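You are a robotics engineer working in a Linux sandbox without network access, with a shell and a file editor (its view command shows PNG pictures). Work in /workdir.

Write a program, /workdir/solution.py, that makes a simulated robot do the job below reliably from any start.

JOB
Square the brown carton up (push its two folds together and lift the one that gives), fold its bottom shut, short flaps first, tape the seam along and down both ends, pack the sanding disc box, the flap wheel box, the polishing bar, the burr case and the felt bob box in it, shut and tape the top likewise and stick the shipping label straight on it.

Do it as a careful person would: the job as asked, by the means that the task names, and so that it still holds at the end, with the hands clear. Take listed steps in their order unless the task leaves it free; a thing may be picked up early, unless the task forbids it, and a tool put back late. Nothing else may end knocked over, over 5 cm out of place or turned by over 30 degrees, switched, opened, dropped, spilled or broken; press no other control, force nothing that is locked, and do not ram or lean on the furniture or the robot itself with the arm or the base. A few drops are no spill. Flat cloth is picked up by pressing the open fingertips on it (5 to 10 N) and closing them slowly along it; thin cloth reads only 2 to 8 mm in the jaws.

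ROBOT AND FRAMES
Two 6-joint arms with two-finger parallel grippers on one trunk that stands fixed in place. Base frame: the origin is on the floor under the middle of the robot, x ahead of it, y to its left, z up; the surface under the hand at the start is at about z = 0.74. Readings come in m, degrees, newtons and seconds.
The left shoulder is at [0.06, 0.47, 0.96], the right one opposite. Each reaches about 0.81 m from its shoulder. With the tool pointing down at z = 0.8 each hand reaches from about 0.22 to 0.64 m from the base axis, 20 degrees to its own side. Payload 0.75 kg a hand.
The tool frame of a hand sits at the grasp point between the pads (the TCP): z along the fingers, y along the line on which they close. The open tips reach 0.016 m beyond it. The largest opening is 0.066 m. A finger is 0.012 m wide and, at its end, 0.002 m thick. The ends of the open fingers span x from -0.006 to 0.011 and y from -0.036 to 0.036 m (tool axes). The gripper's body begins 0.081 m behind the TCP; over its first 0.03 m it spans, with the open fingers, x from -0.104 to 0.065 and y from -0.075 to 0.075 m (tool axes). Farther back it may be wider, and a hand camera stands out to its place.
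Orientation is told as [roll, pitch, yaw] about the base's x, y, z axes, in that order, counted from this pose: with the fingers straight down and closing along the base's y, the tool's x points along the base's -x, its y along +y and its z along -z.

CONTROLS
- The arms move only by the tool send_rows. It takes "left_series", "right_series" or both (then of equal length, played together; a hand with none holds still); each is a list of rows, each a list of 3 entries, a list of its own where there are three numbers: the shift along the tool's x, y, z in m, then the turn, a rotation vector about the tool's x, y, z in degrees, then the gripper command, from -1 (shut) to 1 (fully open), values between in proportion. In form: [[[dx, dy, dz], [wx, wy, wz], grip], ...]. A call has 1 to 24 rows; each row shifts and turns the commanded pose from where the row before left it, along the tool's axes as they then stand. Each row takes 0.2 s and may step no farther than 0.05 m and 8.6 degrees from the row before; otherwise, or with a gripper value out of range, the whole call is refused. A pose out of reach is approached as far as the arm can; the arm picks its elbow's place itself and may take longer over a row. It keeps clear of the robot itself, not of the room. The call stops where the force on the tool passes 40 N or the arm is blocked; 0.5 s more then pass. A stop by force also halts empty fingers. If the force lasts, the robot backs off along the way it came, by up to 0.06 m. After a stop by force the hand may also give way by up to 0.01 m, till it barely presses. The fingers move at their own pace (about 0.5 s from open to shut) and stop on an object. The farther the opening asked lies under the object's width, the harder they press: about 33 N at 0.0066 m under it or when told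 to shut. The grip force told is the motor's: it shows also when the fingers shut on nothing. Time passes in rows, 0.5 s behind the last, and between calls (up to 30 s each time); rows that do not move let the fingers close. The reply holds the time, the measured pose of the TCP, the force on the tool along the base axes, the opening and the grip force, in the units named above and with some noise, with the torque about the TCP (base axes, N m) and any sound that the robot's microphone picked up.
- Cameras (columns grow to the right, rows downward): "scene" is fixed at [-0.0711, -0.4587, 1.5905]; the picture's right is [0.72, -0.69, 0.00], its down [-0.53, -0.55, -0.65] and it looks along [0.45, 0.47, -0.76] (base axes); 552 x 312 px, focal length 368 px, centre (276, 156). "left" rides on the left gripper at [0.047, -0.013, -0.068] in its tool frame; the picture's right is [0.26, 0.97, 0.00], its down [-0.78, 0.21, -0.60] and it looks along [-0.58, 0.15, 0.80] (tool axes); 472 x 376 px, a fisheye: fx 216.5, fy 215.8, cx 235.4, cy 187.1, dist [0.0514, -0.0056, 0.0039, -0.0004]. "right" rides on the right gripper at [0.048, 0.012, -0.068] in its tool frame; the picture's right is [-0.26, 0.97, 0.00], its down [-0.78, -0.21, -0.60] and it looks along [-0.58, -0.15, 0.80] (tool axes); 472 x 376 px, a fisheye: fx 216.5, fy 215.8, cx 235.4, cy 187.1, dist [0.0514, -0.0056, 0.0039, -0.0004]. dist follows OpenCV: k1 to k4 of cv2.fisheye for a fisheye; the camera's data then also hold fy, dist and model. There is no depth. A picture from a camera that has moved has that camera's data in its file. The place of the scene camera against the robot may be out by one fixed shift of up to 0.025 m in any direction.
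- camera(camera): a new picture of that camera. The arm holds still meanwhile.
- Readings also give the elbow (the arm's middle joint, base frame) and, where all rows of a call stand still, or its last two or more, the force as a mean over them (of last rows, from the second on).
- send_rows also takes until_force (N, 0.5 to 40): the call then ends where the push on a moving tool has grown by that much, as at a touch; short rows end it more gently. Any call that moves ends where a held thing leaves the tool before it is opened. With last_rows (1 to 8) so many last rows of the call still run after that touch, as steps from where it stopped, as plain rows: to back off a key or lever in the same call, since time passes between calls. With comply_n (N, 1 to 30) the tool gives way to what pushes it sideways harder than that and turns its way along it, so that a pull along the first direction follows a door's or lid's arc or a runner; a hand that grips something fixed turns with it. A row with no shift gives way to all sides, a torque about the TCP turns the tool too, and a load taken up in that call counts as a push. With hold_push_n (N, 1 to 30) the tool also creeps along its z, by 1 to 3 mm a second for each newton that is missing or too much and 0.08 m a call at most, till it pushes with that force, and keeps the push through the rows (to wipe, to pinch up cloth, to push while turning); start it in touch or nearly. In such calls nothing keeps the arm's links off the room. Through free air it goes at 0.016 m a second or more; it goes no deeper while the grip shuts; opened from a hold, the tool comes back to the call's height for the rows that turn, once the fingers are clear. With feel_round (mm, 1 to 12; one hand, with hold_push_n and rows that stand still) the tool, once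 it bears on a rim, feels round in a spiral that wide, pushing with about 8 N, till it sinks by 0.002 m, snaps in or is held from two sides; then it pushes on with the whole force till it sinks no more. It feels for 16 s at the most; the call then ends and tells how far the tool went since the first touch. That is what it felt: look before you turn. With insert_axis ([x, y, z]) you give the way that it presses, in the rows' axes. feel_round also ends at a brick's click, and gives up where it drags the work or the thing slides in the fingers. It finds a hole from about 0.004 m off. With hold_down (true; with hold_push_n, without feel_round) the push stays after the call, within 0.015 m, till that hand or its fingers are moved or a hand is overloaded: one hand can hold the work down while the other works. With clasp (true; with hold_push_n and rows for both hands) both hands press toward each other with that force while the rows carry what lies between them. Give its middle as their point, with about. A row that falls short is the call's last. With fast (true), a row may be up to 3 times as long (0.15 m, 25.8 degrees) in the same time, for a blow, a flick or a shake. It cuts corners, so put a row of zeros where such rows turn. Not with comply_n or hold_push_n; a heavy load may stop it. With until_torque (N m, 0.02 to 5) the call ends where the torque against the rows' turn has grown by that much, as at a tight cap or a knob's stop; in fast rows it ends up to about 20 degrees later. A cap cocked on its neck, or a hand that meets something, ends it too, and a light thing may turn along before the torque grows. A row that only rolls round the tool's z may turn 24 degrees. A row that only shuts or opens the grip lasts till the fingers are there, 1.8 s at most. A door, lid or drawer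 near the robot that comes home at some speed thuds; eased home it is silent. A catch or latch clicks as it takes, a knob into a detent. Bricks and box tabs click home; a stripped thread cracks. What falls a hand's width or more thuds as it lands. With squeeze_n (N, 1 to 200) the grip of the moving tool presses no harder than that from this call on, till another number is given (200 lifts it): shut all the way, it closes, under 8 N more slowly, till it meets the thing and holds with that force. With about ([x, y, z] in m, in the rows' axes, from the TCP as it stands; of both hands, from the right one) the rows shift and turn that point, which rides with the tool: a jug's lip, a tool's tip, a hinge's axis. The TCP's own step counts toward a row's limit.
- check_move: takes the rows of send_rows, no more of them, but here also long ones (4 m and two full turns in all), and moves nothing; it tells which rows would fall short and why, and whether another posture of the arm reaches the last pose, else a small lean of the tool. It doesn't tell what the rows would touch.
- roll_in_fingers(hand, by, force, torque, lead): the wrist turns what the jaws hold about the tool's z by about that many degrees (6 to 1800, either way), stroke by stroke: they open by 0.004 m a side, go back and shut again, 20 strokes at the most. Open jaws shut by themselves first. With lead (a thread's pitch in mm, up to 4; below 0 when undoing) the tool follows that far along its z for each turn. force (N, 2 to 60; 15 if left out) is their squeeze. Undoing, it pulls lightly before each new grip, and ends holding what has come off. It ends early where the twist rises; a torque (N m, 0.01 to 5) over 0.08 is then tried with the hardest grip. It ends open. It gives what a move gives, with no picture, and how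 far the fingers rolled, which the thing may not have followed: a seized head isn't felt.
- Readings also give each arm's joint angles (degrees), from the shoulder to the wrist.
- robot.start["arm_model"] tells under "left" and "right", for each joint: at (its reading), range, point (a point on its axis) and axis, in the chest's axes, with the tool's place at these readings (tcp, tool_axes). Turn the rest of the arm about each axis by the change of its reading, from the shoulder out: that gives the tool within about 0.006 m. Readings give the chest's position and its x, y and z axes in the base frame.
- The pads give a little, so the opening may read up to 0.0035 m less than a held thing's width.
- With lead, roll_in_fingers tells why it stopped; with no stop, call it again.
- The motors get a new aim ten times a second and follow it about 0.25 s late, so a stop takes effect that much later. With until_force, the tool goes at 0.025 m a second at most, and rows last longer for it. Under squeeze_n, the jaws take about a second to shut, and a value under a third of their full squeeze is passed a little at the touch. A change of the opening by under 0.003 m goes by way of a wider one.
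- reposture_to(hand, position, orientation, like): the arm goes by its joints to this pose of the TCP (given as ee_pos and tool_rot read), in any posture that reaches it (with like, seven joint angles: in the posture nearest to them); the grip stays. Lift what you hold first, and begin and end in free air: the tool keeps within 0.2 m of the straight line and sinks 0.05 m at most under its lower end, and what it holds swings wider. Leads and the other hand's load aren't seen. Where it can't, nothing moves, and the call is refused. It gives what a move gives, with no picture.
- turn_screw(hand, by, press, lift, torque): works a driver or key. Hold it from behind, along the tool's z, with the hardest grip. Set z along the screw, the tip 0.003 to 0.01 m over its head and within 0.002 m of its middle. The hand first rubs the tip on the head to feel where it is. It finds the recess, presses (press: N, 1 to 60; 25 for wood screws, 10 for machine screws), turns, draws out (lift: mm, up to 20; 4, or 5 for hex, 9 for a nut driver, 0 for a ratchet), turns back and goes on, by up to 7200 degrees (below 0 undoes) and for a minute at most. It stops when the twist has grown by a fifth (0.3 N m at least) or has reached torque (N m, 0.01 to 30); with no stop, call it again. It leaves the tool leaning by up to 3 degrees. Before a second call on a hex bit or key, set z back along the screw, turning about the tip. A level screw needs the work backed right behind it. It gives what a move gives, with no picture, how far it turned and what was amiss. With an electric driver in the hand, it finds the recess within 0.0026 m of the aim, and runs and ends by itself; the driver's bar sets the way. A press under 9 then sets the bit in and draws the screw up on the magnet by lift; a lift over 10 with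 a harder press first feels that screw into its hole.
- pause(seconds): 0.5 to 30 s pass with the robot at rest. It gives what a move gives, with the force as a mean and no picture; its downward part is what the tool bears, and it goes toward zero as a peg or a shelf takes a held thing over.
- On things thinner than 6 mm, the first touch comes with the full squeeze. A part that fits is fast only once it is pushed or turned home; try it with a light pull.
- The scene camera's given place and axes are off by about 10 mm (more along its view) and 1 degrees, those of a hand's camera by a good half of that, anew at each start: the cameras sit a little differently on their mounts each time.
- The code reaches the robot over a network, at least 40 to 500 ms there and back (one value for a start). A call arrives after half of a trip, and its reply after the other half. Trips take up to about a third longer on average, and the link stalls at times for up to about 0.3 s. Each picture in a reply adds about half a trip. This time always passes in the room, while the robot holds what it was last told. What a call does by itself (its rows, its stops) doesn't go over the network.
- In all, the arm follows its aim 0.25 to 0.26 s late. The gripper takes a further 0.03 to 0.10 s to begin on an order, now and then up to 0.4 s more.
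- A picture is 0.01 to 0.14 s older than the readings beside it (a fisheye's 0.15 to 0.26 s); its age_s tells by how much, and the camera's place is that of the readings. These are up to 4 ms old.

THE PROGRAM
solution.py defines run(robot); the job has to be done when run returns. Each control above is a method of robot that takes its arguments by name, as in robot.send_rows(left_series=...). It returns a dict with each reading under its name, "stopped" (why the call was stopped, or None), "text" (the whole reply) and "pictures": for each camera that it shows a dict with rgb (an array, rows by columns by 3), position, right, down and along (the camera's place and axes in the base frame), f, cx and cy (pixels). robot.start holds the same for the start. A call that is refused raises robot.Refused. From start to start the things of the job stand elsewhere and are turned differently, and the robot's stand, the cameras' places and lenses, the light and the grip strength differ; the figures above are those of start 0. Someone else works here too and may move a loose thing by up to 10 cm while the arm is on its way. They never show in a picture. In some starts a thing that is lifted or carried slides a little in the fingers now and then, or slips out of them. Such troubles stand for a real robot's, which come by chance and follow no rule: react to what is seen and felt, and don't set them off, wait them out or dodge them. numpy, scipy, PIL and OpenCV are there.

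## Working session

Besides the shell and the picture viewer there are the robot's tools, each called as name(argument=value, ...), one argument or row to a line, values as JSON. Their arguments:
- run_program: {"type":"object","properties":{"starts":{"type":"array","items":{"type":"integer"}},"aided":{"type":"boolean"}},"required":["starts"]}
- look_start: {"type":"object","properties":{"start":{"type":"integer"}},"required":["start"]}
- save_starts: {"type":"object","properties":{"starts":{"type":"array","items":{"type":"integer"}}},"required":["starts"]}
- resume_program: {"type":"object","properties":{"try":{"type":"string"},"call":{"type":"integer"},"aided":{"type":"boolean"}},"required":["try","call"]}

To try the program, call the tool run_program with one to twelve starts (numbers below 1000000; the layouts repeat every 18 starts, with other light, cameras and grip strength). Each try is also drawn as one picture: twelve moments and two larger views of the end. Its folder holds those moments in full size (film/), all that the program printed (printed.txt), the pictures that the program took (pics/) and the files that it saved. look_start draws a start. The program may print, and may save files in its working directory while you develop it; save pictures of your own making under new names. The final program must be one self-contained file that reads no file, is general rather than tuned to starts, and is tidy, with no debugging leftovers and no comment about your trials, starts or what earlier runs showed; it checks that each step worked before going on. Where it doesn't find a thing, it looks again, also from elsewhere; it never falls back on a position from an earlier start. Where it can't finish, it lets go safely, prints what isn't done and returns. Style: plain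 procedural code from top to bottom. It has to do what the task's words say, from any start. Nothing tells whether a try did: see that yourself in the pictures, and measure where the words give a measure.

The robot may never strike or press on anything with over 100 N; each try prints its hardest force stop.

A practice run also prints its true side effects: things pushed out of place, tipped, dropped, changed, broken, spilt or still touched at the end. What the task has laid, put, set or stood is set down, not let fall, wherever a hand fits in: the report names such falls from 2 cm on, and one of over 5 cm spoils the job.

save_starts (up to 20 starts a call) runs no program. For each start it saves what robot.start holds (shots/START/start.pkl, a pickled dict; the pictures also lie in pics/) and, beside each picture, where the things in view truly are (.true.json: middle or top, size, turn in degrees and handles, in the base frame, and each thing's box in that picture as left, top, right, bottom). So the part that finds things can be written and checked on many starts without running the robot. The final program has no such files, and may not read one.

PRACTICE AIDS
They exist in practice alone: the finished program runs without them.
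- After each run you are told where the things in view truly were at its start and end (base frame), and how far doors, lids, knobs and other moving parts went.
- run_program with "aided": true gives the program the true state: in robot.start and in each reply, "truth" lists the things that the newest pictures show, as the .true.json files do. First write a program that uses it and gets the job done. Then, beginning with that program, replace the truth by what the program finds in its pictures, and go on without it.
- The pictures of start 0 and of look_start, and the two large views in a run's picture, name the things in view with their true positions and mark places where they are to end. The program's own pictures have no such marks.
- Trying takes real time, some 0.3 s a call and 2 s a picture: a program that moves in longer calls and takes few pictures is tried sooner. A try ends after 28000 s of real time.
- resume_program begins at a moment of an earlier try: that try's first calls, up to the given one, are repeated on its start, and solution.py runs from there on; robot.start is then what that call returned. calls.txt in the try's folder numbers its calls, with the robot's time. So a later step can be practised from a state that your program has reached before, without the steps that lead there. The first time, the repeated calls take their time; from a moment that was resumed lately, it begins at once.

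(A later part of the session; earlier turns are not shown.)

run_program(
  starts=[122,123,124,125,126,127,128,130,131,133,134,139],
)

```text
start 122: the program ran to its end; ended at 1517 s after 472 calls; force stops 0; side effects: none; picture: runs/070_start122/film.png
truly, at the start (base frame, m): brown carton middle [0.345, 0.1, 0.742], turned -90.0 degrees; sanding disc box middle [0.409, 0.462, 0.759], turned -44.0 degrees; brown carton inside top [0.303, 0.1, 0.818], turned -90.0 degrees; flap wheel box middle [0.303, 0.465, 0.758], turned -175.0 degrees; polishing bar middle [0.288, 0.364, 0.753], turned -20.0 degrees; burr case middle [0.417, -0.425, 0.751], turned 176.0 degrees; felt bob box middle [0.298, -0.477, 0.757], turned -67.0 degrees; shipping label middle [0.473, 0.345, 0.815], turned -90.0 degrees; label feeder middle [0.511, 0.345, 0.777], turned -90.0 degrees; brown carton back wall middle [0.345, -0.05, 0.751], turned to 178.0 degrees (shut 90.0, open 0.0); brown carton back top flap middle [0.431, -0.05, 0.751], turned to 0.0 degrees (shut 90.0, open 0.0); brown carton back bottom flap middle [0.259, -0.05, 0.751], turned to 0.0 degrees (shut 90.0, open 0.0); red tape gun middle [0.363, -0.265, 0.769], turned 0.0 degrees; brown carton left top flap middle [0.427, 0.135, 0.748], turned to 0.0 degrees (shut 90.0, open 0.0); brown carton front top flap middle [0.431, 0.1, 0.742], turned to 0.0 degrees (shut 90.0, open 0.0); brown carton left wall middle [0.345, 0.135, 0.748], turned to 2.0 degrees (shut 90.0, open 0.0)
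truly, at the end (base frame, m): brown carton middle [0.459, 0.002, 0.79], turned -35.0 degrees; shipping label middle [0.434, -0.031, 0.84], turned -126.0 degrees; red tape gun middle [0.364, -0.269, 0.769], turned -3.0 degrees; label feeder middle [0.511, 0.345, 0.777], turned -90.0 degrees; brown carton back wall middle [0.37, -0.124, 0.79], turned to 90.1 degrees (shut 90.0, open 0.0); brown carton back top flap middle [0.392, -0.093, 0.838], turned to 90.1 degrees (shut 90.0, open 0.0); brown carton right wall middle [0.505, -0.126, 0.79], turned to 89.9 degrees (shut 90.0, open 0.0); brown carton back bottom flap middle [0.392, -0.093, 0.742], turned to 90.0 degrees (shut 90.0, open 0.0)
truly, parts that move: brown carton back wall turns from 90 (shut) to 0 (open) degrees: 178 at the start, 45 to 178 on the way, 90.1 at the end; brown carton back top flap turns from 90 (shut) to 0 (open) degrees: 0 at the start, -78.8 to 90.3 on the way, 90.1 at the end; brown carton back bottom flap turns from 90 (shut) to 0 (open) degrees: 0 at the start, 0 to 90.4 on the way, 90 at the end; brown carton left top flap turns from 90 (shut) to 0 (open) degrees: 0 at the start, 0 to 131.1 on the way, 90 at the end; brown carton front top flap turns from 90 (shut) to 0 (open) degrees: 0 at the start, -81.1 to 90.3 on the way, 90.3 at the end; brown carton left wall turns from 90 (shut) to 0 (open) degrees: 2 at the start, 2 to 135.1 on the way, 89.9 at the end; brown carton left bottom flap turns from 90 (shut) to 0 (open) degrees: 0 at the start, 0 to 134 on the way, 89.7 at the end; brown carton front bottom flap turns from 90 (shut) to 0 (open) degrees: 0 at the start, 0 to 90.4 on the way, 90 at the end

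start 123: the program ran to its end; ended at 1885 s after 521 calls; force stops 0; side effects: none; picture: runs/070_start123/film.png
truly, at the start (base frame, m): brown carton middle [0.378, 0.161, 0.742], turned -117.0 degrees; sanding disc box middle [0.357, 0.542, 0.759], turned -1.0 degrees; brown carton inside top [0.34, 0.18, 0.818], turned -117.0 degrees; flap wheel box middle [0.432, 0.366, 0.758], turned -82.0 degrees; polishing bar middle [0.296, 0.375, 0.753], turned 18.0 degrees; burr case middle [0.284, -0.327, 0.751], turned -142.0 degrees; felt bob box middle [0.439, -0.347, 0.757], turned -140.0 degrees; shipping label middle [0.545, 0.382, 0.815], turned -100.0 degrees; brown carton back wall middle [0.31, 0.027, 0.751], turned to 178.0 degrees (shut 90.0, open 0.0); brown carton back bottom flap middle [0.233, 0.066, 0.751], turned to 0.0 degrees (shut 90.0, open 0.0); brown carton back top flap middle [0.387, -0.011, 0.751], turned to 0.0 degrees (shut 90.0, open 0.0); label feeder middle [0.583, 0.376, 0.777], turned -100.0 degrees; red tape gun middle [0.359, -0.198, 0.769], turned -2.0 degrees; brown carton left bottom flap middle [0.32, 0.23, 0.748], turned to 0.0 degrees (shut 90.0, open 0.0); brown carton front bottom flap middle [0.301, 0.2, 0.742], turned to 0.0 degrees (shut 90.0, open 0.0); brown carton front top flap middle [0.455, 0.122, 0.742], turned to 0.0 degrees (shut 90.0, open 0.0)
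truly, at the end (base frame, m): brown carton middle [0.421, 0.061, 0.79], turned -30.0 degrees; brown carton inside top [0.383, -0.006, 0.748], turned -30.0 degrees; shipping label middle [0.402, 0.027, 0.84], turned -121.0 degrees; red tape gun middle [0.357, -0.199, 0.769], turned -3.0 degrees; label feeder middle [0.583, 0.376, 0.777], turned -100.0 degrees; brown carton back wall middle [0.344, -0.072, 0.79], turned to 89.8 degrees (shut 90.0, open 0.0); depth sleeve middle [0.415, -0.82, 0.797], turned -90.0 degrees; brown carton back top flap middle [0.363, -0.039, 0.838], turned to 90.1 degrees (shut 90.0, open 0.0)
truly, parts that move: brown carton back wall turns from 90 (shut) to 0 (open) degrees: 178 at the start, 45 to 178 on the way, 89.8 at the end; brown carton back bottom flap turns from 90 (shut) to 0 (open) degrees: 0 at the start, 0 to 90.3 on the way, 90 at the end; brown carton back top flap turns from 90 (shut) to 0 (open) degrees: 0 at the start, -76.3 to 90.3 on the way, 90.1 at the end; brown carton left bottom flap turns from 90 (shut) to 0 (open) degrees: 0 at the start, 0 to 133.5 on the way, 89.7 at the end; brown carton front bottom flap turns from 90 (shut) to 0 (open) degrees: 0 at the start, 0 to 90.3 on the way, 90 at the end; brown carton front top flap turns from 90 (shut) to 0 (open) degrees: 0 at the start, -79.6 to 90.3 on the way, 90.3 at the end; brown carton left wall turns from 90 (shut) to 0 (open) degrees: 2 at the start, 2 to 135 on the way, 90.2 at the end; brown carton left top flap turns from 90 (shut) to 0 (open) degrees: 0 at the start, 0 to 131.1 on the way, 90 at the end

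start 124: the program ran to its end; ended at 1687 s after 489 calls; force stops 0; side effects: none; picture: runs/070_start124/film.png
truly, at the start (base frame, m): brown carton middle [0.386, 0.11, 0.742], turned -76.0 degrees; sanding disc box middle [0.26, 0.32, 0.759], turned 106.0 degrees; brown carton inside top [0.345, 0.1, 0.818], turned -76.0 degrees; flap wheel box middle [0.262, 0.44, 0.758], turned 68.0 degrees; polishing bar middle [0.364, 0.487, 0.753], turned -63.0 degrees; burr case middle [0.24, -0.41, 0.751], turned -150.0 degrees; felt bob box middle [0.439, -0.403, 0.757], turned -22.0 degrees; shipping label middle [0.388, 0.333, 0.815], turned -94.0 degrees; label feeder middle [0.426, 0.33, 0.777], turned -94.0 degrees; brown carton back bottom flap middle [0.339, -0.057, 0.751], turned to 0.0 degrees (shut 90.0, open 0.0); brown carton front bottom flap middle [0.302, 0.089, 0.742], turned to 0.0 degrees (shut 90.0, open 0.0); brown carton left bottom flap middle [0.297, 0.124, 0.748], turned to 0.0 degrees (shut 90.0, open 0.0); brown carton back wall middle [0.422, -0.035, 0.751], turned to 178.0 degrees (shut 90.0, open 0.0); brown carton left wall middle [0.377, 0.144, 0.748], turned to 2.0 degrees (shut 90.0, open 0.0); brown carton back top flap middle [0.506, -0.014, 0.751], turned to 0.0 degrees (shut 90.0, open 0.0); brown carton front top flap middle [0.469, 0.131, 0.742], turned to 0.0 degrees (shut 90.0, open 0.0)
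truly, at the end (base frame, m): brown carton middle [0.402, 0.03, 0.79], turned -32.0 degrees; shipping label middle [0.382, -0.002, 0.84], turned -122.0 degrees; label feeder middle [0.426, 0.33, 0.777], turned -94.0 degrees; red tape gun middle [0.381, -0.232, 0.769], turned -7.0 degrees; brown carton back wall middle [0.32, -0.1, 0.79], turned to 90.0 degrees (shut 90.0, open 0.0); brown carton back top flap middle [0.34, -0.068, 0.838], turned to 90.0 degrees (shut 90.0, open 0.0); brown carton right top flap middle [0.423, -0.075, 0.834], turned to 90.0 degrees (shut 90.0, open 0.0); brown carton right wall middle [0.455, -0.095, 0.79], turned to 90.0 degrees (shut 90.0, open 0.0)
truly, parts that move: brown carton back bottom flap turns from 90 (shut) to 0 (open) degrees: 0 at the start, 0 to 90.4 on the way, 90 at the end; brown carton front bottom flap turns from 90 (shut) to 0 (open) degrees: 0 at the start, 0 to 90.4 on the way, 90 at the end; brown carton left bottom flap turns from 90 (shut) to 0 (open) degrees: 0 at the start, 0 to 133.1 on the way, 89.7 at the end; brown carton back wall turns from 90 (shut) to 0 (open) degrees: 178 at the start, 45 to 178 on the way, 90 at the end; brown carton left wall turns from 90 (shut) to 0 (open) degrees: 2 at the start, 2 to 135 on the way, 90 at the end; brown carton back top flap turns from 90 (shut) to 0 (open) degrees: 0 at the start, -79.2 to 90.3 on the way, 90 at the end; brown carton front top flap turns from 90 (shut) to 0 (open) degrees: 0 at the start, -78.6 to 90.3 on the way, 90.3 at the end; brown carton left top flap turns from 90 (shut) to 0 (open) degrees: 0 at the start, 0 to 131.1 on the way, 90 at the end

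start 125: the program ran to its end; ended at 1596 s after 502 calls; force stops 0; side effects: none; picture: runs/070_start125/film.png
truly, at the start (base frame, m): sanding disc box middle [0.358, 0.492, 0.759], turned -22.0 degrees; brown carton inside top [0.366, 0.016, 0.819], turned -120.0 degrees; flap wheel box middle [0.304, 0.261, 0.758], turned -178.0 degrees; polishing bar middle [0.438, 0.361, 0.753], turned -140.0 degrees; burr case middle [0.399, -0.452, 0.751], turned 97.0 degrees; felt bob box middle [0.504, -0.432, 0.757], turned 75.0 degrees; shipping label middle [0.548, 0.3, 0.815], turned -76.0 degrees; brown carton left bottom flap middle [0.348, 0.067, 0.749], turned to 0.0 degrees (shut 90.0, open 0.0); brown carton left wall middle [0.42, 0.026, 0.749], turned to 2.0 degrees (shut 90.0, open 0.0); brown carton front bottom flap middle [0.328, 0.038, 0.742], turned to 0.0 degrees (shut 90.0, open 0.0); brown carton back bottom flap middle [0.254, -0.092, 0.751], turned to 0.0 degrees (shut 90.0, open 0.0); brown carton back wall middle [0.329, -0.135, 0.751], turned to 178.0 degrees (shut 90.0, open 0.0); label feeder middle [0.585, 0.31, 0.777], turned -76.0 degrees; brown carton left top flap middle [0.492, -0.015, 0.749], turned to 0.0 degrees (shut 90.0, open 0.0); brown carton front top flap middle [0.478, -0.047, 0.742], turned to 0.0 degrees (shut 90.0, open 0.0); brown carton back top flap middle [0.404, -0.177, 0.751], turned to 0.1 degrees (shut 90.0, open 0.0)
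truly, at the end (base frame, m): brown carton middle [0.441, 0.01, 0.79], turned -35.0 degrees; brown carton inside top [0.397, -0.054, 0.748], turned -35.0 degrees; shipping label middle [0.417, -0.023, 0.84], turned -126.0 degrees; red tape gun middle [0.513, -0.256, 0.769], turned -12.0 degrees; label feeder middle [0.585, 0.31, 0.777], turned -76.0 degrees; brown carton back wall middle [0.354, -0.117, 0.79], turned to 90.2 degrees (shut 90.0, open 0.0); brown carton back top flap middle [0.375, -0.086, 0.838], turned to 90.1 degrees (shut 90.0, open 0.0); brown carton right wall middle [0.489, -0.117, 0.79], turned to 89.9 degrees (shut 90.0, open 0.0)
truly, parts that move: brown carton left bottom flap turns from 90 (shut) to 0 (open) degrees: 0 at the start, 0 to 134.1 on the way, 89.7 at the end; brown carton left wall turns from 90 (shut) to 0 (open) degrees: 2 at the start, 2 to 135 on the way, 89.9 at the end; brown carton front bottom flap turns from 90 (shut) to 0 (open) degrees: 0 at the start, 0 to 90.4 on the way, 90 at the end; brown carton back bottom flap turns from 90 (shut) to 0 (open) degrees: 0 at the start, 0 to 90.4 on the way, 90 at the end; brown carton back wall turns from 90 (shut) to 0 (open) degrees: 178 at the start, 45 to 178 on the way, 90.2 at the end; brown carton left top flap turns from 90 (shut) to 0 (open) degrees: 0 at the start, 0 to 131.1 on the way, 90 at the end; brown carton front top flap turns from 90 (shut) to 0 (open) degrees: 0 at the start, -82 to 90.3 on the way, 90.3 at the end; brown carton back top flap turns from 90 (shut) to 0 (open) degrees: 0.1 at the start, -77.9 to 90.3 on the way, 90.1 at the end

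start 126: the program ran to its end; ended at 1567 s after 475 calls; force stops 0; side effects: none; picture: runs/070_start126/film.png
truly, at the start (base frame, m): brown carton middle [0.416, 0.069, 0.742], turned -78.0 degrees; sanding disc box middle [0.366, 0.286, 0.759], turned 85.0 degrees; brown carton inside top [0.375, 0.06, 0.818], turned -78.0 degrees; flap wheel box middle [0.613, 0.481, 0.758], turned -36.0 degrees; polishing bar middle [0.442, 0.352, 0.753], turned -75.0 degrees; burr case middle [0.423, -0.353, 0.751], turned 5.0 degrees; felt bob box middle [0.446, -0.47, 0.757], turned 173.0 degrees; shipping label middle [0.572, 0.32, 0.815], turned -109.0 degrees; brown carton left wall middle [0.409, 0.103, 0.748], turned to 2.0 degrees (shut 90.0, open 0.0); brown carton left bottom flap middle [0.328, 0.086, 0.748], turned to 0.0 degrees (shut 90.0, open 0.0); brown carton back bottom flap middle [0.363, -0.096, 0.751], turned to 0.0 degrees (shut 90.0, open 0.0); brown carton left top flap middle [0.49, 0.12, 0.748], turned to 0.0 degrees (shut 90.0, open 0.0); brown carton front bottom flap middle [0.332, 0.051, 0.742], turned to 0.0 degrees (shut 90.0, open 0.0); brown carton right bottom flap middle [0.374, -0.129, 0.744], turned to -0.0 degrees (shut 90.0, open 0.0); brown carton front top flap middle [0.501, 0.087, 0.742], turned to 0.0 degrees (shut 90.0, open 0.0); brown carton back wall middle [0.448, -0.078, 0.751], turned to 178.0 degrees (shut 90.0, open 0.0)
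truly, at the end (base frame, m): brown carton middle [0.443, -0.009, 0.79], turned -37.0 degrees; shipping label middle [0.416, -0.04, 0.84], turned -127.0 degrees; brown carton back wall middle [0.35, -0.131, 0.79], turned to 90.4 degrees (shut 90.0, open 0.0); brown carton back top flap middle [0.373, -0.101, 0.838], turned to 90.1 degrees (shut 90.0, open 0.0); label feeder middle [0.608, 0.308, 0.777], turned -109.0 degrees; brown carton right wall middle [0.485, -0.138, 0.79], turned to 89.6 degrees (shut 90.0, open 0.0); red tape gun middle [0.587, -0.226, 0.769], turned -1.0 degrees; brown carton back bottom flap middle [0.373, -0.101, 0.742], turned to 90.0 degrees (shut 90.0, open 0.0)
truly, parts that move: brown carton left wall turns from 90 (shut) to 0 (open) degrees: 2 at the start, 2 to 135 on the way, 89.6 at the end; brown carton left bottom flap turns from 90 (shut) to 0 (open) degrees: 0 at the start, 0 to 134 on the way, 89.7 at the end; brown carton back bottom flap turns from 90 (shut) to 0 (open) degrees: 0 at the start, 0 to 90.3 on the way, 90 at the end; brown carton left top flap turns from 90 (shut) to 0 (open) degrees: 0 at the start, 0 to 131.1 on the way, 90 at the end; brown carton front bottom flap turns from 90 (shut) to 0 (open) degrees: 0 at the start, 0 to 90.3 on the way, 90 at the end; brown carton right bottom flap turns from 90 (shut) to 0 (open) degrees: -0 at the start, -0 to 133.7 on the way, 89.7 at the end; brown carton front top flap turns from 90 (shut) to 0 (open) degrees: 0 at the start, -77 to 90.3 on the way, 90.3 at the end; brown carton back wall turns from 90 (shut) to 0 (open) degrees: 178 at the start, 45 to 178 on the way, 90.4 at the end

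start 127: the program ran to its end; ended at 1537 s after 469 calls; force stops 0; side effects: none; picture: runs/070_start127/film.png
truly, at the start (base frame, m): brown carton middle [0.495, 0.1, 0.742], turned -90.0 degrees; sanding disc box middle [0.361, 0.27, 0.759], turned -67.0 degrees; brown carton inside top [0.453, 0.1, 0.818], turned -90.0 degrees; flap wheel box middle [0.415, 0.456, 0.758], turned -9.0 degrees; polishing bar middle [0.519, 0.421, 0.753], turned -100.0 degrees; burr case middle [0.491, -0.42, 0.751], turned -97.0 degrees; felt bob box middle [0.598, -0.393, 0.757], turned -30.0 degrees; shipping label middle [0.623, 0.345, 0.815], turned -90.0 degrees; brown carton left bottom flap middle [0.413, 0.135, 0.748], turned to 0.0 degrees (shut 90.0, open 0.0); brown carton left wall middle [0.495, 0.135, 0.748], turned to 2.0 degrees (shut 90.0, open 0.0); brown carton front bottom flap middle [0.409, 0.1, 0.742], turned to 0.0 degrees (shut 90.0, open 0.0); brown carton back bottom flap middle [0.409, -0.05, 0.751], turned to 0.0 degrees (shut 90.0, open 0.0); brown carton left top flap middle [0.577, 0.135, 0.748], turned to 0.0 degrees (shut 90.0, open 0.0); label feeder middle [0.661, 0.345, 0.777], turned -90.0 degrees; brown carton back wall middle [0.495, -0.05, 0.751], turned to 178.0 degrees (shut 90.0, open 0.0); brown carton front top flap middle [0.581, 0.1, 0.742], turned to 0.0 degrees (shut 90.0, open 0.0)
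truly, at the end (base frame, m): brown carton middle [0.451, 0.001, 0.79], turned -37.0 degrees; shipping label middle [0.426, -0.03, 0.84], turned -127.0 degrees; red tape gun middle [0.514, -0.269, 0.769], turned -1.0 degrees; brown carton back wall middle [0.359, -0.123, 0.79], turned to 90.1 degrees (shut 90.0, open 0.0); brown carton back top flap middle [0.382, -0.092, 0.838], turned to 90.0 degrees (shut 90.0, open 0.0); brown carton right top flap middle [0.464, -0.105, 0.834], turned to 90.0 degrees (shut 90.0, open 0.0); brown carton right wall middle [0.495, -0.128, 0.79], turned to 89.9 degrees (shut 90.0, open 0.0); label feeder middle [0.661, 0.345, 0.777], turned -90.0 degrees; brown carton back bottom flap middle [0.382, -0.092, 0.742], turned to 90.0 degrees (shut 90.0, open 0.0)
truly, parts that move: brown carton left bottom flap turns from 90 (shut) to 0 (open) degrees: 0 at the start, 0 to 133.5 on the way, 89.7 at the end; brown carton left wall turns from 90 (shut) to 0 (open) degrees: 2 at the start, 2 to 135 on the way, 89.9 at the end; brown carton front bottom flap turns from 90 (shut) to 0 (open) degrees: 0 at the start, 0 to 90.4 on the way, 90 at the end; brown carton back bottom flap turns from 90 (shut) to 0 (open) degrees: 0 at the start, 0 to 90.4 on the way, 90 at the end; brown carton left top flap turns from 90 (shut) to 0 (open) degrees: 0 at the start, 0 to 131.1 on the way, 90 at the end; brown carton back wall turns from 90 (shut) to 0 (open) degrees: 178 at the start, 45 to 178 on the way, 90.1 at the end; brown carton front top flap turns from 90 (shut) to 0 (open) degrees: 0 at the start, -80.9 to 90.3 on the way, 90.3 at the end; brown carton back top flap turns from 90 (shut) to 0 (open) degrees: 0 at the start, -75.7 to 90.3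 on the way, 90 at the end

start 128: the program ran to its end; ended at 1632 s after 500 calls; force stops 0; side effects: none; picture: runs/070_start128/film.png
truly, at the start (base frame, m): sanding disc box middle [0.699, 0.207, 0.759], turned -122.0 degrees; brown carton inside top [0.453, 0.1, 0.818], turned -90.0 degrees; flap wheel box middle [0.505, 0.411, 0.758], turned -146.0 degrees; polishing bar middle [0.509, 0.304, 0.753], turned -40.0 degrees; burr case middle [0.384, -0.454, 0.751], turned 40.0 degrees; felt bob box middle [0.563, -0.44, 0.757], turned -24.0 degrees; shipping label middle [0.623, 0.345, 0.815], turned -90.0 degrees; brown carton back bottom flap middle [0.409, -0.05, 0.751], turned to 0.0 degrees (shut 90.0, open 0.0); brown carton left bottom flap middle [0.413, 0.135, 0.748], turned to 0.0 degrees (shut 90.0, open 0.0); brown carton front bottom flap middle [0.409, 0.1, 0.742], turned to 0.0 degrees (shut 90.0, open 0.0); brown carton back wall middle [0.495, -0.05, 0.751], turned to 178.0 degrees (shut 90.0, open 0.0); brown carton left wall middle [0.495, 0.135, 0.748], turned to 2.0 degrees (shut 90.0, open 0.0); brown carton left top flap middle [0.577, 0.135, 0.748], turned to 0.0 degrees (shut 90.0, open 0.0); brown carton back top flap middle [0.581, -0.05, 0.751], turned to 0.0 degrees (shut 90.0, open 0.0); brown carton front top flap middle [0.581, 0.1, 0.742], turned to 0.0 degrees (shut 90.0, open 0.0); red tape gun middle [0.513, -0.265, 0.769], turned 0.0 degrees
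truly, at the end (base frame, m): shipping label middle [0.433, -0.033, 0.84], turned -129.0 degrees; red tape gun middle [0.512, -0.266, 0.769], turned -1.0 degrees; brown carton back wall middle [0.366, -0.124, 0.79], turned to 90.2 degrees (shut 90.0, open 0.0); brown carton back top flap middle [0.389, -0.094, 0.838], turned to 90.1 degrees (shut 90.0, open 0.0); brown carton right top flap middle [0.471, -0.109, 0.834], turned to 90.0 degrees (shut 90.0, open 0.0); brown carton right wall middle [0.501, -0.132, 0.79], turned to 89.8 degrees (shut 90.0, open 0.0); label feeder middle [0.661, 0.345, 0.777], turned -90.0 degrees; brown carton back bottom flap middle [0.389, -0.094, 0.742], turned to 90.0 degrees (shut 90.0, open 0.0)
truly, parts that move: brown carton back bottom flap turns from 90 (shut) to 0 (open) degrees: 0 at the start, 0 to 90.3 on the way, 90 at the end; brown carton left bottom flap turns from 90 (shut) to 0 (open) degrees: 0 at the start, 0 to 134 on the way, 89.7 at the end; brown carton front bottom flap turns from 90 (shut) to 0 (open) degrees: 0 at the start, 0 to 90.4 on the way, 90 at the end; brown carton back wall turns from 90 (shut) to 0 (open) degrees: 178 at the start, 45 to 178 on the way, 90.2 at the end; brown carton left wall turns from 90 (shut) to 0 (open) degrees: 2 at the start, 2 to 135.1 on the way, 89.8 at the end; brown carton left top flap turns from 90 (shut) to 0 (open) degrees: 0 at the start, 0 to 131.1 on the way, 90 at the end; brown carton back top flap turns from 90 (shut) to 0 (open) degrees: 0 at the start, -76.7 to 90.3 on the way, 90.1 at the end; brown carton front top flap turns from 90 (shut) to 0 (open) degrees: 0 at the start, -77.8 to 90.3 on the way, 90.3 at the end

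start 130: the program ran to its end; ended at 1628 s after 507 calls; force stops 0; side effects: none; picture: runs/070_start130/film.png
truly, at the start (base frame, m): brown carton middle [0.354, 0.065, 0.742], turned -89.0 degrees; sanding disc box middle [0.634, 0.216, 0.759], turned -54.0 degrees; brown carton inside top [0.312, 0.064, 0.818], turned -89.0 degrees; flap wheel box middle [0.425, 0.462, 0.758], turned 178.0 degrees; polishing bar middle [0.556, 0.298, 0.753], turned -2.0 degrees; burr case middle [0.477, -0.419, 0.751], turned -56.0 degrees; felt bob box middle [0.363, -0.397, 0.757], turned -36.0 degrees; shipping label middle [0.595, 0.429, 0.815], turned -96.0 degrees; brown carton back wall middle [0.358, -0.085, 0.751], turned to 178.0 degrees (shut 90.0, open 0.0); brown carton back bottom flap middle [0.271, -0.087, 0.751], turned to 0.0 degrees (shut 90.0, open 0.0); brown carton back top flap middle [0.444, -0.083, 0.751], turned to 0.0 degrees (shut 90.0, open 0.0); brown carton front bottom flap middle [0.268, 0.063, 0.742], turned to 0.0 degrees (shut 90.0, open 0.0); brown carton left wall middle [0.354, 0.1, 0.748], turned to 2.0 degrees (shut 90.0, open 0.0); brown carton front top flap middle [0.441, 0.067, 0.742], turned to 0.0 degrees (shut 90.0, open 0.0); brown carton left bottom flap middle [0.271, 0.098, 0.748], turned to 0.0 degrees (shut 90.0, open 0.0); brown carton left top flap middle [0.436, 0.102, 0.748], turned to 0.0 degrees (shut 90.0, open 0.0)
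truly, at the end (base frame, m): shipping label middle [0.416, -0.031, 0.84], turned -126.0 degrees; brown carton back wall middle [0.351, -0.126, 0.79], turned to 90.2 degrees (shut 90.0, open 0.0); label feeder middle [0.633, 0.425, 0.777], turned -96.0 degrees; brown carton back top flap middle [0.374, -0.095, 0.838], turned to 90.1 degrees (shut 90.0, open 0.0); red tape gun middle [0.567, -0.209, 0.769], turned 0.0 degrees; brown carton back bottom flap middle [0.374, -0.095, 0.742], turned to 90.0 degrees (shut 90.0, open 0.0)
truly, parts that move: brown carton back wall turns from 90 (shut) to 0 (open) degrees: 178 at the start, 45 to 178 on the way, 90.2 at the end; brown carton back bottom flap turns from 90 (shut) to 0 (open) degrees: 0 at the start, 0 to 90.3 on the way, 90 at the end; brown carton back top flap turns from 90 (shut) to 0 (open) degrees: 0 at the start, -78.1 to 90.3 on the way, 90.1 at the end; brown carton front bottom flap turns from 90 (shut) to 0 (open) degrees: 0 at the start, 0 to 90.3 on the way, 90 at the end; brown carton left wall turns from 90 (shut) to 0 (open) degrees: 2 at the start, 2 to 135 on the way, 89.8 at the end; brown carton front top flap turns from 90 (shut) to 0 (open) degrees: 0 at the start, -80.6 to 90.3 on the way, 90.3 at the end; brown carton left bottom flap turns from 90 (shut) to 0 (open) degrees: 0 at the start, 0 to 133.8 on the way, 89.7 at the end; brown carton left top flap turns from 90 (shut) to 0 (open) degrees: 0 at the start, 0 to 131.1 on the way, 90 at the end

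start 131: the program ran to its end; ended at 1677 s after 541 calls; force stops 0; side effects: none; picture: runs/070_start131/film.png
truly, at the start (base frame, m): brown carton middle [0.314, 0.129, 0.742], turned -80.0 degrees; sanding disc box middle [0.217, 0.325, 0.759], turned -117.0 degrees; brown carton inside top [0.273, 0.121, 0.818], turned -80.0 degrees; flap wheel box middle [0.332, 0.39, 0.758], turned 84.0 degrees; polishing bar middle [0.242, 0.57, 0.753], turned -93.0 degrees; burr case middle [0.422, -0.354, 0.751], turned 5.0 degrees; felt bob box middle [0.224, -0.393, 0.757], turned -86.0 degrees; shipping label middle [0.479, 0.358, 0.815], turned -105.0 degrees; label feeder middle [0.516, 0.348, 0.777], turned -105.0 degrees; brown carton left top flap middle [0.389, 0.178, 0.748], turned to 0.0 degrees (shut 90.0, open 0.0); brown carton left wall middle [0.308, 0.163, 0.748], turned to 2.0 degrees (shut 90.0, open 0.0); red tape gun middle [0.42, -0.195, 0.769], turned 2.0 degrees; brown carton left bottom flap middle [0.227, 0.149, 0.748], turned to 0.0 degrees (shut 90.0, open 0.0); brown carton front top flap middle [0.399, 0.144, 0.742], turned to 0.0 degrees (shut 90.0, open 0.0); depth sleeve middle [0.415, -0.82, 0.797], turned -90.0 degrees; brown carton front bottom flap middle [0.229, 0.113, 0.742], turned to 0.0 degrees (shut 90.0, open 0.0)
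truly, at the end (base frame, m): brown carton middle [0.444, 0.062, 0.79], turned -29.0 degrees; brown carton inside top [0.406, -0.005, 0.748], turned -29.0 degrees; shipping label middle [0.417, 0.027, 0.84], turned -120.0 degrees; label feeder middle [0.516, 0.348, 0.777], turned -105.0 degrees; red tape gun middle [0.424, -0.197, 0.769], turned -1.0 degrees; depth sleeve middle [0.415, -0.82, 0.797], turned -90.0 degrees; brown carton back wall middle [0.369, -0.072, 0.79], turned to 90.2 degrees (shut 90.0, open 0.0); brown carton back top flap middle [0.388, -0.039, 0.838], turned to 90.1 degrees (shut 90.0, open 0.0)
truly, parts that move: brown carton left top flap turns from 90 (shut) to 0 (open) degrees: 0 at the start, 0 to 129.1 on the way, 90 at the end; brown carton left wall turns from 90 (shut) to 0 (open) degrees: 2 at the start, 2 to 135.1 on the way, 89.8 at the end; brown carton left bottom flap turns from 90 (shut) to 0 (open) degrees: 0 at the start, 0 to 133.7 on the way, 89.7 at the end; brown carton front top flap turns from 90 (shut) to 0 (open) degrees: 0 at the start, -81.1 to 90.3 on the way, 90.3 at the end; brown carton front bottom flap turns from 90 (shut) to 0 (open) degrees: 0 at the start, 0 to 90.3 on the way, 90 at the end; brown carton right wall turns from 90 (shut) to 0 (open) degrees: 2 at the start, 2 to 135.1 on the way, 89.8 at the end; brown carton right bottom flap turns from 90 (shut) to 0 (open) degrees: -0 at the start, -0 to 133.4 on the way, 89.7 at the end; brown carton back wall turns from 90 (shut) to 0 (open) degrees: 178 at the start, 45 to 178 on the way, 90.2 at the end

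start 133: the program ran to its end; ended at 1725 s after 499 calls; force stops 0; side effects: none; picture: runs/070_start133/film.png
truly, at the start (base frame, m): brown carton middle [0.311, 0.074, 0.742], turned -88.0 degrees; sanding disc box middle [0.383, 0.287, 0.759], turned -108.0 degrees; brown carton inside top [0.269, 0.073, 0.818], turned -88.0 degrees; flap wheel box middle [0.373, 0.423, 0.758], turned -6.0 degrees; polishing bar middle [0.586, 0.164, 0.753], turned -114.0 degrees; burr case middle [0.39, -0.424, 0.751], turned -167.0 degrees; felt bob box middle [0.339, -0.502, 0.757], turned 167.0 degrees; shipping label middle [0.547, 0.316, 0.815], turned -59.0 degrees; brown carton back wall middle [0.316, -0.075, 0.751], turned to 178.0 degrees (shut 90.0, open 0.0); brown carton back top flap middle [0.403, -0.072, 0.751], turned to 0.0 degrees (shut 90.0, open 0.0); brown carton back bottom flap middle [0.23, -0.078, 0.751], turned to 0.0 degrees (shut 90.0, open 0.0); brown carton left top flap middle [0.392, 0.112, 0.748], turned to 0.0 degrees (shut 90.0, open 0.0); brown carton left wall middle [0.31, 0.109, 0.748], turned to 2.0 degrees (shut 90.0, open 0.0); brown carton front top flap middle [0.398, 0.077, 0.742], turned to 0.0 degrees (shut 90.0, open 0.0); brown carton left bottom flap middle [0.228, 0.107, 0.748], turned to 0.0 degrees (shut 90.0, open 0.0); brown carton front bottom flap middle [0.225, 0.071, 0.742], turned to 0.0 degrees (shut 90.0, open 0.0)
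truly, at the end (base frame, m): brown carton middle [0.442, 0.005, 0.79], turned -34.0 degrees; brown carton inside top [0.399, -0.058, 0.748], turned -34.0 degrees; shipping label middle [0.419, -0.024, 0.84], turned -125.0 degrees; red tape gun middle [0.476, -0.25, 0.769], turned -7.0 degrees; label feeder middle [0.579, 0.335, 0.777], turned -59.0 degrees; brown carton back wall middle [0.355, -0.121, 0.79], turned to 90.1 degrees (shut 90.0, open 0.0); brown carton back top flap middle [0.377, -0.09, 0.838], turned to 90.1 degrees (shut 90.0, open 0.0); brown carton right top flap middle [0.459, -0.1, 0.834], turned to 90.0 degrees (shut 90.0, open 0.0); brown carton right wall middle [0.491, -0.121, 0.79], turned to 89.9 degrees (shut 90.0, open 0.0); brown carton back bottom flap middle [0.377, -0.09, 0.742], turned to 90.0 degrees (shut 90.0, open 0.0)
truly, parts that move: brown carton back wall turns from 90 (shut) to 0 (open) degrees: 178 at the start, 45 to 178 on the way, 90.1 at the end; brown carton back top flap turns from 90 (shut) to 0 (open) degrees: 0 at the start, -77.7 to 90.3 on the way, 90.1 at the end; brown carton back bottom flap turns from 90 (shut) to 0 (open) degrees: 0 at the start, 0 to 90.4 on the way, 90 at the end; brown carton left top flap turns from 90 (shut) to 0 (open) degrees: 0 at the start, 0 to 131.1 on the way, 90 at the end; brown carton left wall turns from 90 (shut) to 0 (open) degrees: 2 at the start, 2 to 135 on the way, 89.9 at the end; brown carton front top flap turns from 90 (shut) to 0 (open) degrees: 0 at the start, -81.7 to 90.3 on the way, 90.3 at the end; brown carton left bottom flap turns from 90 (shut) to 0 (open) degrees: 0 at the start, 0 to 133.8 on the way, 89.7 at the end; brown carton front bottom flap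 turns from 90 (shut) to 0 (open) degrees: 0 at the start, 0 to 90.4 on the way, 90 at the end

start 134: the program ran to its end; ended at 1902 s after 584 calls; force stops 0; side effects: none; picture: runs/070_start134/film.png
truly, at the start (base frame, m): sanding disc box middle [0.416, 0.315, 0.759], turned 57.0 degrees; brown carton inside top [0.427, 0.065, 0.818], turned -90.0 degrees; flap wheel box middle [0.44, 0.504, 0.758], turned 57.0 degrees; polishing bar middle [0.536, 0.335, 0.753], turned 146.0 degrees; burr case middle [0.433, -0.42, 0.751], turned 3.0 degrees; felt bob box middle [0.591, -0.436, 0.757], turned 32.0 degrees; shipping label middle [0.654, 0.287, 0.815], turned -124.0 degrees; brown carton back bottom flap middle [0.382, -0.085, 0.751], turned to 0.0 degrees (shut 90.0, open 0.0); brown carton back wall middle [0.468, -0.085, 0.751], turned to 178.0 degrees (shut 90.0, open 0.0); brown carton left bottom flap middle [0.386, 0.1, 0.748], turned to 0.0 degrees (shut 90.0, open 0.0); brown carton front bottom flap middle [0.382, 0.065, 0.742], turned to 0.0 degrees (shut 90.0, open 0.0); brown carton left wall middle [0.469, 0.1, 0.748], turned to 2.0 degrees (shut 90.0, open 0.0); brown carton back top flap middle [0.555, -0.085, 0.751], turned to 0.0 degrees (shut 90.0, open 0.0); brown carton left top flap middle [0.551, 0.1, 0.748], turned to 0.0 degrees (shut 90.0, open 0.0); brown carton front top flap middle [0.555, 0.065, 0.742], turned to 0.0 degrees (shut 90.0, open 0.0); label feeder middle [0.686, 0.266, 0.777], turned -124.0 degrees
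truly, at the end (base frame, m): brown carton middle [0.454, -0.016, 0.79], turned -36.0 degrees; shipping label middle [0.432, -0.044, 0.84], turned -126.0 degrees; brown carton back wall middle [0.364, -0.14, 0.79], turned to 90.1 degrees (shut 90.0, open 0.0); brown carton back top flap middle [0.387, -0.109, 0.838], turned to 89.9 degrees (shut 90.0, open 0.0); red tape gun middle [0.603, -0.284, 0.769], turned 5.0 degrees; brown carton back bottom flap middle [0.387, -0.109, 0.742], turned to 90.0 degrees (shut 90.0, open 0.0); brown carton front top flap middle [0.432, -0.047, 0.838], turned to 90.3 degrees (shut 90.0, open 0.0); brown carton left top flap middle [0.349, -0.035, 0.834], turned to 90.0 degrees (shut 90.0, open 0.0)
truly, parts that move: brown carton back bottom flap turns from 90 (shut) to 0 (open) degrees: 0 at the start, 0 to 90.3 on the way, 90 at the end; brown carton back wall turns from 90 (shut) to 0 (open) degrees: 178 at the start, 45 to 178 on the way, 90.1 at the end; brown carton left bottom flap turns from 90 (shut) to 0 (open) degrees: 0 at the start, 0 to 133.8 on the way, 89.7 at the end; brown carton front bottom flap turns from 90 (shut) to 0 (open) degrees: 0 at the start, 0 to 90.3 on the way, 90 at the end; brown carton left wall turns from 90 (shut) to 0 (open) degrees: 2 at the start, 2 to 135 on the way, 89.9 at the end; brown carton back top flap turns from 90 (shut) to 0 (open) degrees: 0 at the start, -76.3 to 90.3 on the way, 89.9 at the end; brown carton left top flap turns from 90 (shut) to 0 (open) degrees: 0 at the start, 0 to 131.1 on the way, 90 at the end; brown carton front top flap turns from 90 (shut) to 0 (open) degrees: 0 at the start, -79.2 to 90.3 on the way, 90.3 at the end

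start 139: the program ran to its end; ended at 1652 s after 481 calls; force stops 0; side effects: none; picture: runs/070_start139/film.png
truly, at the start (base frame, m): brown carton middle [0.345, 0.15, 0.742], turned -90.0 degrees; sanding disc box middle [0.244, 0.519, 0.759], turned 133.0 degrees; brown carton inside top [0.303, 0.15, 0.818], turned -90.0 degrees; flap wheel box middle [0.354, 0.532, 0.758], turned -36.0 degrees; polishing bar middle [0.556, 0.234, 0.753], turned 130.0 degrees; burr case middle [0.271, -0.387, 0.751], turned 114.0 degrees; felt bob box middle [0.384, -0.366, 0.757], turned -18.0 degrees; shipping label middle [0.473, 0.395, 0.815], turned -90.0 degrees; brown carton back bottom flap middle [0.259, 0.0, 0.751], turned to 0.0 degrees (shut 90.0, open 0.0); brown carton back wall middle [0.345, 0.0, 0.751], turned to 178.0 degrees (shut 90.0, open 0.0); brown carton front bottom flap middle [0.259, 0.15, 0.742], turned to 0.0 degrees (shut 90.0, open 0.0); brown carton back top flap middle [0.431, 0.0, 0.751], turned to 0.0 degrees (shut 90.0, open 0.0); brown carton left bottom flap middle [0.263, 0.185, 0.748], turned to 0.0 degrees (shut 90.0, open 0.0); brown carton left wall middle [0.345, 0.185, 0.748], turned to 2.0 degrees (shut 90.0, open 0.0); brown carton front top flap middle [0.431, 0.15, 0.742], turned to 0.0 degrees (shut 90.0, open 0.0); brown carton left top flap middle [0.427, 0.185, 0.748], turned to 0.0 degrees (shut 90.0, open 0.0)
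truly, at the end (base frame, m): brown carton middle [0.44, 0.041, 0.79], turned -32.0 degrees; brown carton inside top [0.4, -0.024, 0.748], turned -32.0 degrees; shipping label middle [0.42, 0.008, 0.84], turned -122.0 degrees; label feeder middle [0.511, 0.395, 0.777], turned -90.0 degrees; red tape gun middle [0.363, -0.218, 0.769], turned -2.0 degrees; brown carton back wall middle [0.36, -0.09, 0.79], turned to 90.2 degrees (shut 90.0, open 0.0); depth sleeve middle [0.415, -0.82, 0.797], turned -90.0 degrees; brown carton back top flap middle [0.38, -0.057, 0.838], turned to 90.1 degrees (shut 90.0, open 0.0)
truly, parts that move: brown carton back bottom flap turns from 90 (shut) to 0 (open) degrees: 0 at the start, 0 to 90.4 on the way, 90 at the end; brown carton back wall turns from 90 (shut) to 0 (open) degrees: 178 at the start, 45 to 178 on the way, 90.2 at the end; brown carton front bottom flap turns from 90 (shut) to 0 (open) degrees: 0 at the start, 0 to 90.4 on the way, 90 at the end; brown carton back top flap turns from 90 (shut) to 0 (open) degrees: 0 at the start, -75.8 to 90.3 on the way, 90.1 at the end; brown carton left bottom flap turns from 90 (shut) to 0 (open) degrees: 0 at the start, 0 to 133.3 on the way, 89.7 at the end; brown carton left wall turns from 90 (shut) to 0 (open) degrees: 2 at the start, 2 to 135 on the way, 89.8 at the end; brown carton front top flap turns from 90 (shut) to 0 (open) degrees: 0 at the start, -83.8 to 90.3 on the way, 90.3 at the end; brown carton left top flap turns from 90 (shut) to 0 (open) degrees: 0 at the start, 0 to 131.1 on the way, 90 at the end
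```

```bash
cd /workdir && cp solution.py solution_070.py && rm -rf src_070 && cp -r src src_070 && wc -c runs/070_*/printed.txt; cat runs/070_*/printed.txt; python dev/ends.py 70; ls runs/070_start122 | head; cat dev/ends.py
```

```text
0 runs/070_start122/printed.txt
0 runs/070_start123/printed.txt
0 runs/070_start124/printed.txt
0 runs/070_start125/printed.txt
0 runs/070_start126/printed.txt
0 runs/070_start127/printed.txt
0 runs/070_start128/printed.txt
0 runs/070_start130/printed.txt
0 runs/070_start131/printed.txt
0 runs/070_start133/printed.txt
0 runs/070_start134/printed.txt
0 runs/070_start139/printed.txt
0 total
calls.txt
film
film.png
pics
printed.txt
solution.py
"""ends.py RUN [starts]: for each start, the last scene moment (cropped) and the last two hand views of the carton"""
import sys,glob,cv2,numpy as np
run=int(sys.argv[1]); ds=sorted(glob.glob('/workdir/runs/%03d_start*'%run),key=lambda d:int(d.split('start')[-1]))
if sys.argv[2:]: ds=[d for d in ds if d.split('start')[-1] in sys.argv[2:]]
ims=[]
for d in ds:
    a=cv2.imread(sorted(glob.glob(d+'/film/*.png'))[-1]); fs=sorted(glob.glob(d+'/pics/*.png'),key=lambda f:int(f.split('/')[-1].split('_')[0]))
    b=cv2.imread(fs[-1])[::-1,::-1]; h=230
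    b=b[110:376,60:412]
    a=a[:, int(a.shape[1]*.25):int(a.shape[1]*.8)][:int(a.shape[0]*.75)]
    row=np.hstack([cv2.resize(x,(int(h*1.32),h),interpolation=cv2.INTER_AREA) for x in (a,b)]); row=np.ascontiguousarray(row)
    cv2.putText(row,d.split('start')[-1],(4,18),0,.6,(0,255,255),2); ims.append(row)
ims+=[ims[0]*0]*(-len(ims)%3)
cv2.imwrite('/workdir/view/a.png',np.vstack([np.hstack(ims[i:i+3]) for i in range(0,len(ims),3)]))
```

View /workdir/view/a.png

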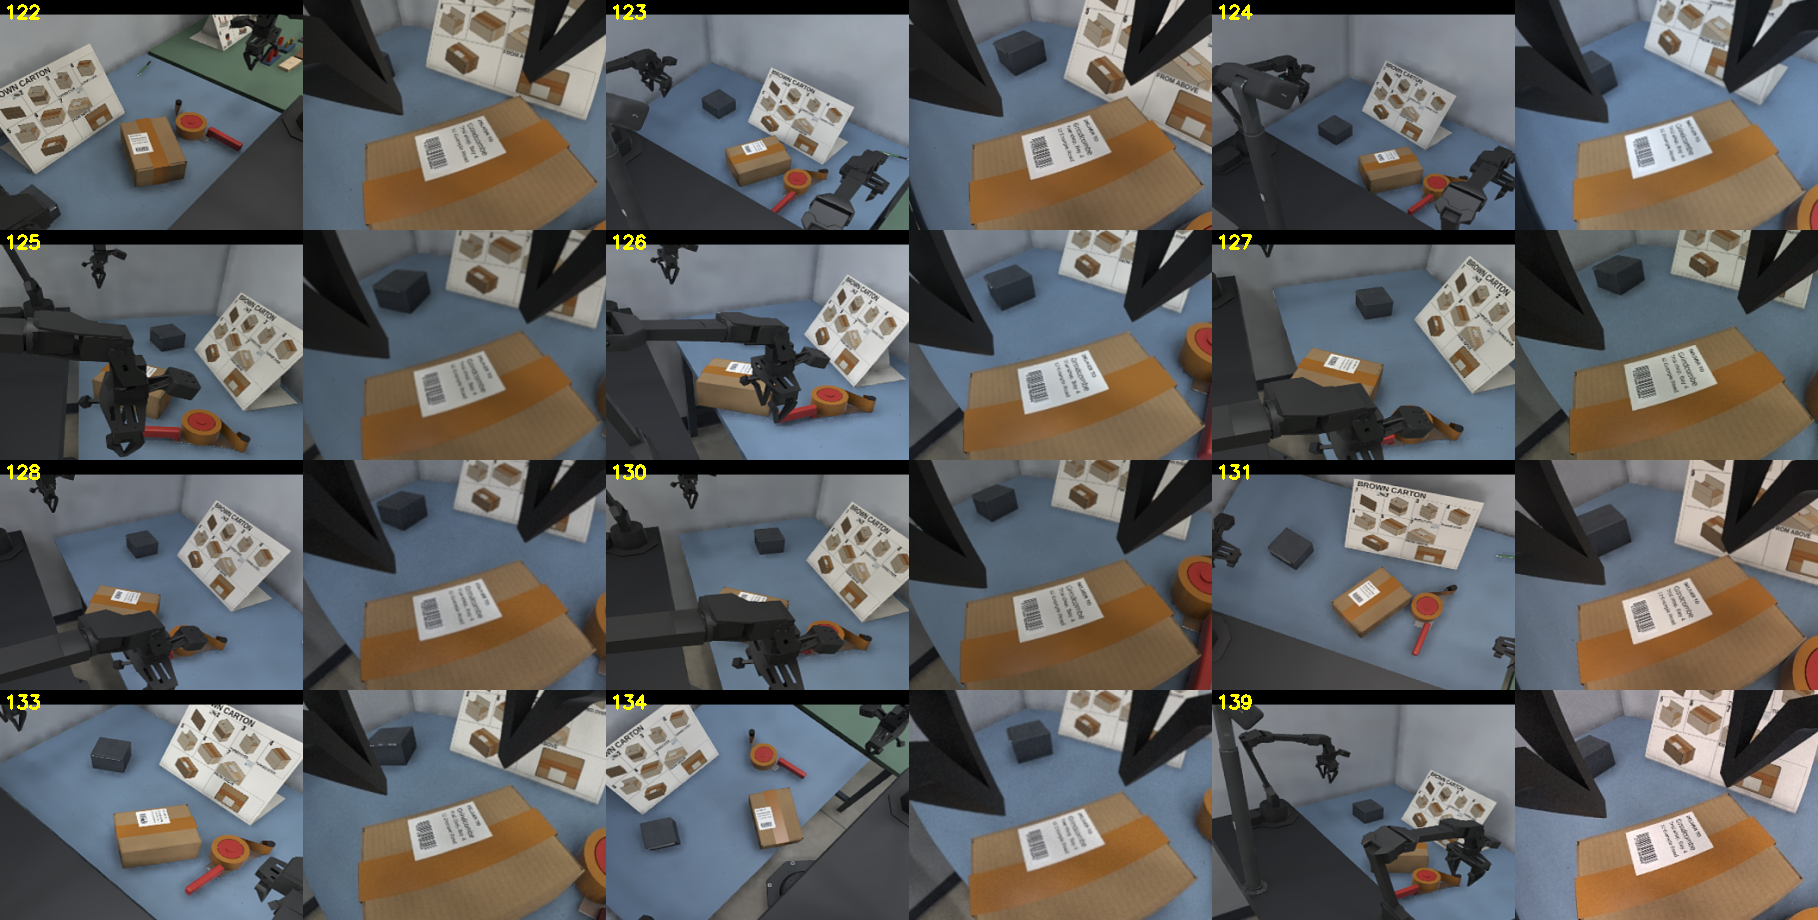

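```bash
cd /workdir && cmp solution.py runs/070_start122/solution.py && echo same; ls runs/070_start122/film; ls runs/070_start122/pics | wc -l; head -5 runs/070_start122/calls.txt; sed -n 1,140p solution.py
```

```text
same
00_0s.png
01_43s.png
02_82s.png
03_121s.png
04_178s.png
05_305s.png
06_467s.png
07_649s.png
08_941s.png
09_1120s.png
10_1322s.png
11_1517s.png
202
1 0.8 s reposture_to
2 1.6 s reposture_to
3 4.1 s send_rows
4 4.2 s camera
5 4.4 s camera
"""Makes up a flat carton, packs five things in it, tapes it shut and labels it.

Lengths are in metres and angles in degrees. A pose is a 4 x 4 matrix. The carton's own frame lies at its
middle: x along the seam, y across it, z out through the top.
"""
import itertools
import math
from contextlib import suppress
from functools import partial
from types import SimpleNamespace

import cv2
import numpy as np
from scipy import ndimage
from scipy.interpolate import interp1d
from scipy.optimize import differential_evolution
from scipy.spatial.transform import Rotation

S = SimpleNamespace()           # all that is known of the robot and the room during one run


class Trouble(Exception):
    """A step did not go as it should."""


# ---------------------------------------------------------------- geometry

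EX, EY, UP = np.eye(3)
ZERO = np.zeros(3)
TABLE = 0.74


def vec(*values):
    return np.array(values, float)


def norm(v):
    return np.sqrt(np.sum(np.square(v), axis=-1))


def unit(v):
    return v / (norm(v)[..., None] + 1e-12)


def sin(angle):
    return np.sin(np.radians(angle))


def cos(angle):
    return np.cos(np.radians(angle))


def atan(y, x):
    return np.degrees(np.arctan2(y, x))


def wrap(angle, period=360):
    return (angle + period / 2) % period - period / 2


def grid(xs, ys, zs):
    return np.array([(x, y, z) for x in xs for y in ys for z in zs], float)


def shifted(*offset):
    T = np.eye(4)
    T[:3, 3] = offset[0] if len(offset) == 1 else offset
    return T


def turned(axis, angle=1.0):
    T = np.eye(4)
    T[:3, :3] = cv2.Rodrigues(np.radians(axis * float(angle)))[0]
    return T


def spin(axis, angles):
    """Rotation matrices about the x, y or z axis (0, 1, 2) for an array of angles."""
    R = np.zeros(np.shape(angles) + (3, 3))
    i, j = (axis + 1) % 3, (axis + 2) % 3
    c, s = cos(angles), sin(angles)
    R[..., axis, axis], R[..., i, i], R[..., j, j], R[..., j, i], R[..., i, j] = 1, c, c, s, -s
    return R


def placed(x, y, yaw, z=TABLE):
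    return shifted(x, y, z) @ turned(UP, yaw)


def pointing(azimuth, elevation, roll=0):
    """Tool axes for fingers that point along the azimuth and down by the elevation, unrolled with the camera below."""
    return turned(UP, azimuth) @ turned(EY, 90 + elevation) @ turned(UP, roll)


def inverse(T):
    return np.linalg.inv(T)


def apply(T, points):
    return points @ T[:3, :3].T + T[:3, 3]


def rotation_of(T):
    return np.degrees(cv2.Rodrigues(T[:3, :3])[0].ravel())


def yaw_of(T):
    return atan(T[1, 0], T[0, 0])


def between(A, B, shares):
    """Poses at these shares of the straight way from A to B."""
    turn = rotation_of(A.T @ B)
    return [shifted((B[:3, 3] - A[:3, 3]) * t) @ A @ turned(turn, t) if t < 1 else B for t in shares]


def strides(poses, step, turn):
    """The number of steps that each leg of a run of poses needs."""
    A, B = np.asarray(poses[:-1]), np.asarray(poses[1:])
    angle = np.degrees(np.arccos(np.clip(((A * B)[:, :3, :3].sum((1, 2)) - 1) / 2, -1, 1)))
    return np.maximum(norm((B - A)[:, :3, 3]) / step, angle / turn)


def best_figures(cost, guess, lowest, highest, rounds):
    """Searches between the bounds for the figures with the least cost."""
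    lowest, highest = vec(*lowest), vec(*highest)
    guess = np.clip(guess, lowest, highest)
    free = highest > lowest

    def full(shares):
        x = guess.copy()
        x[free] = lowest[free] + shares * (highest - lowest)[free]
        return x

    result = differential_evolution(lambda shares: cost(full(shares)), [(0, 1)] * free.sum(), maxiter=rounds, tol=0.002,
                                    popsize=max(3, 24 // free.sum()), x0=(guess - lowest)[free] / (highest - lowest)[free],
                                    mutation=(0.4, 0.9), polish=False, seed=S.random)
    return full(result.x), result.fun
```

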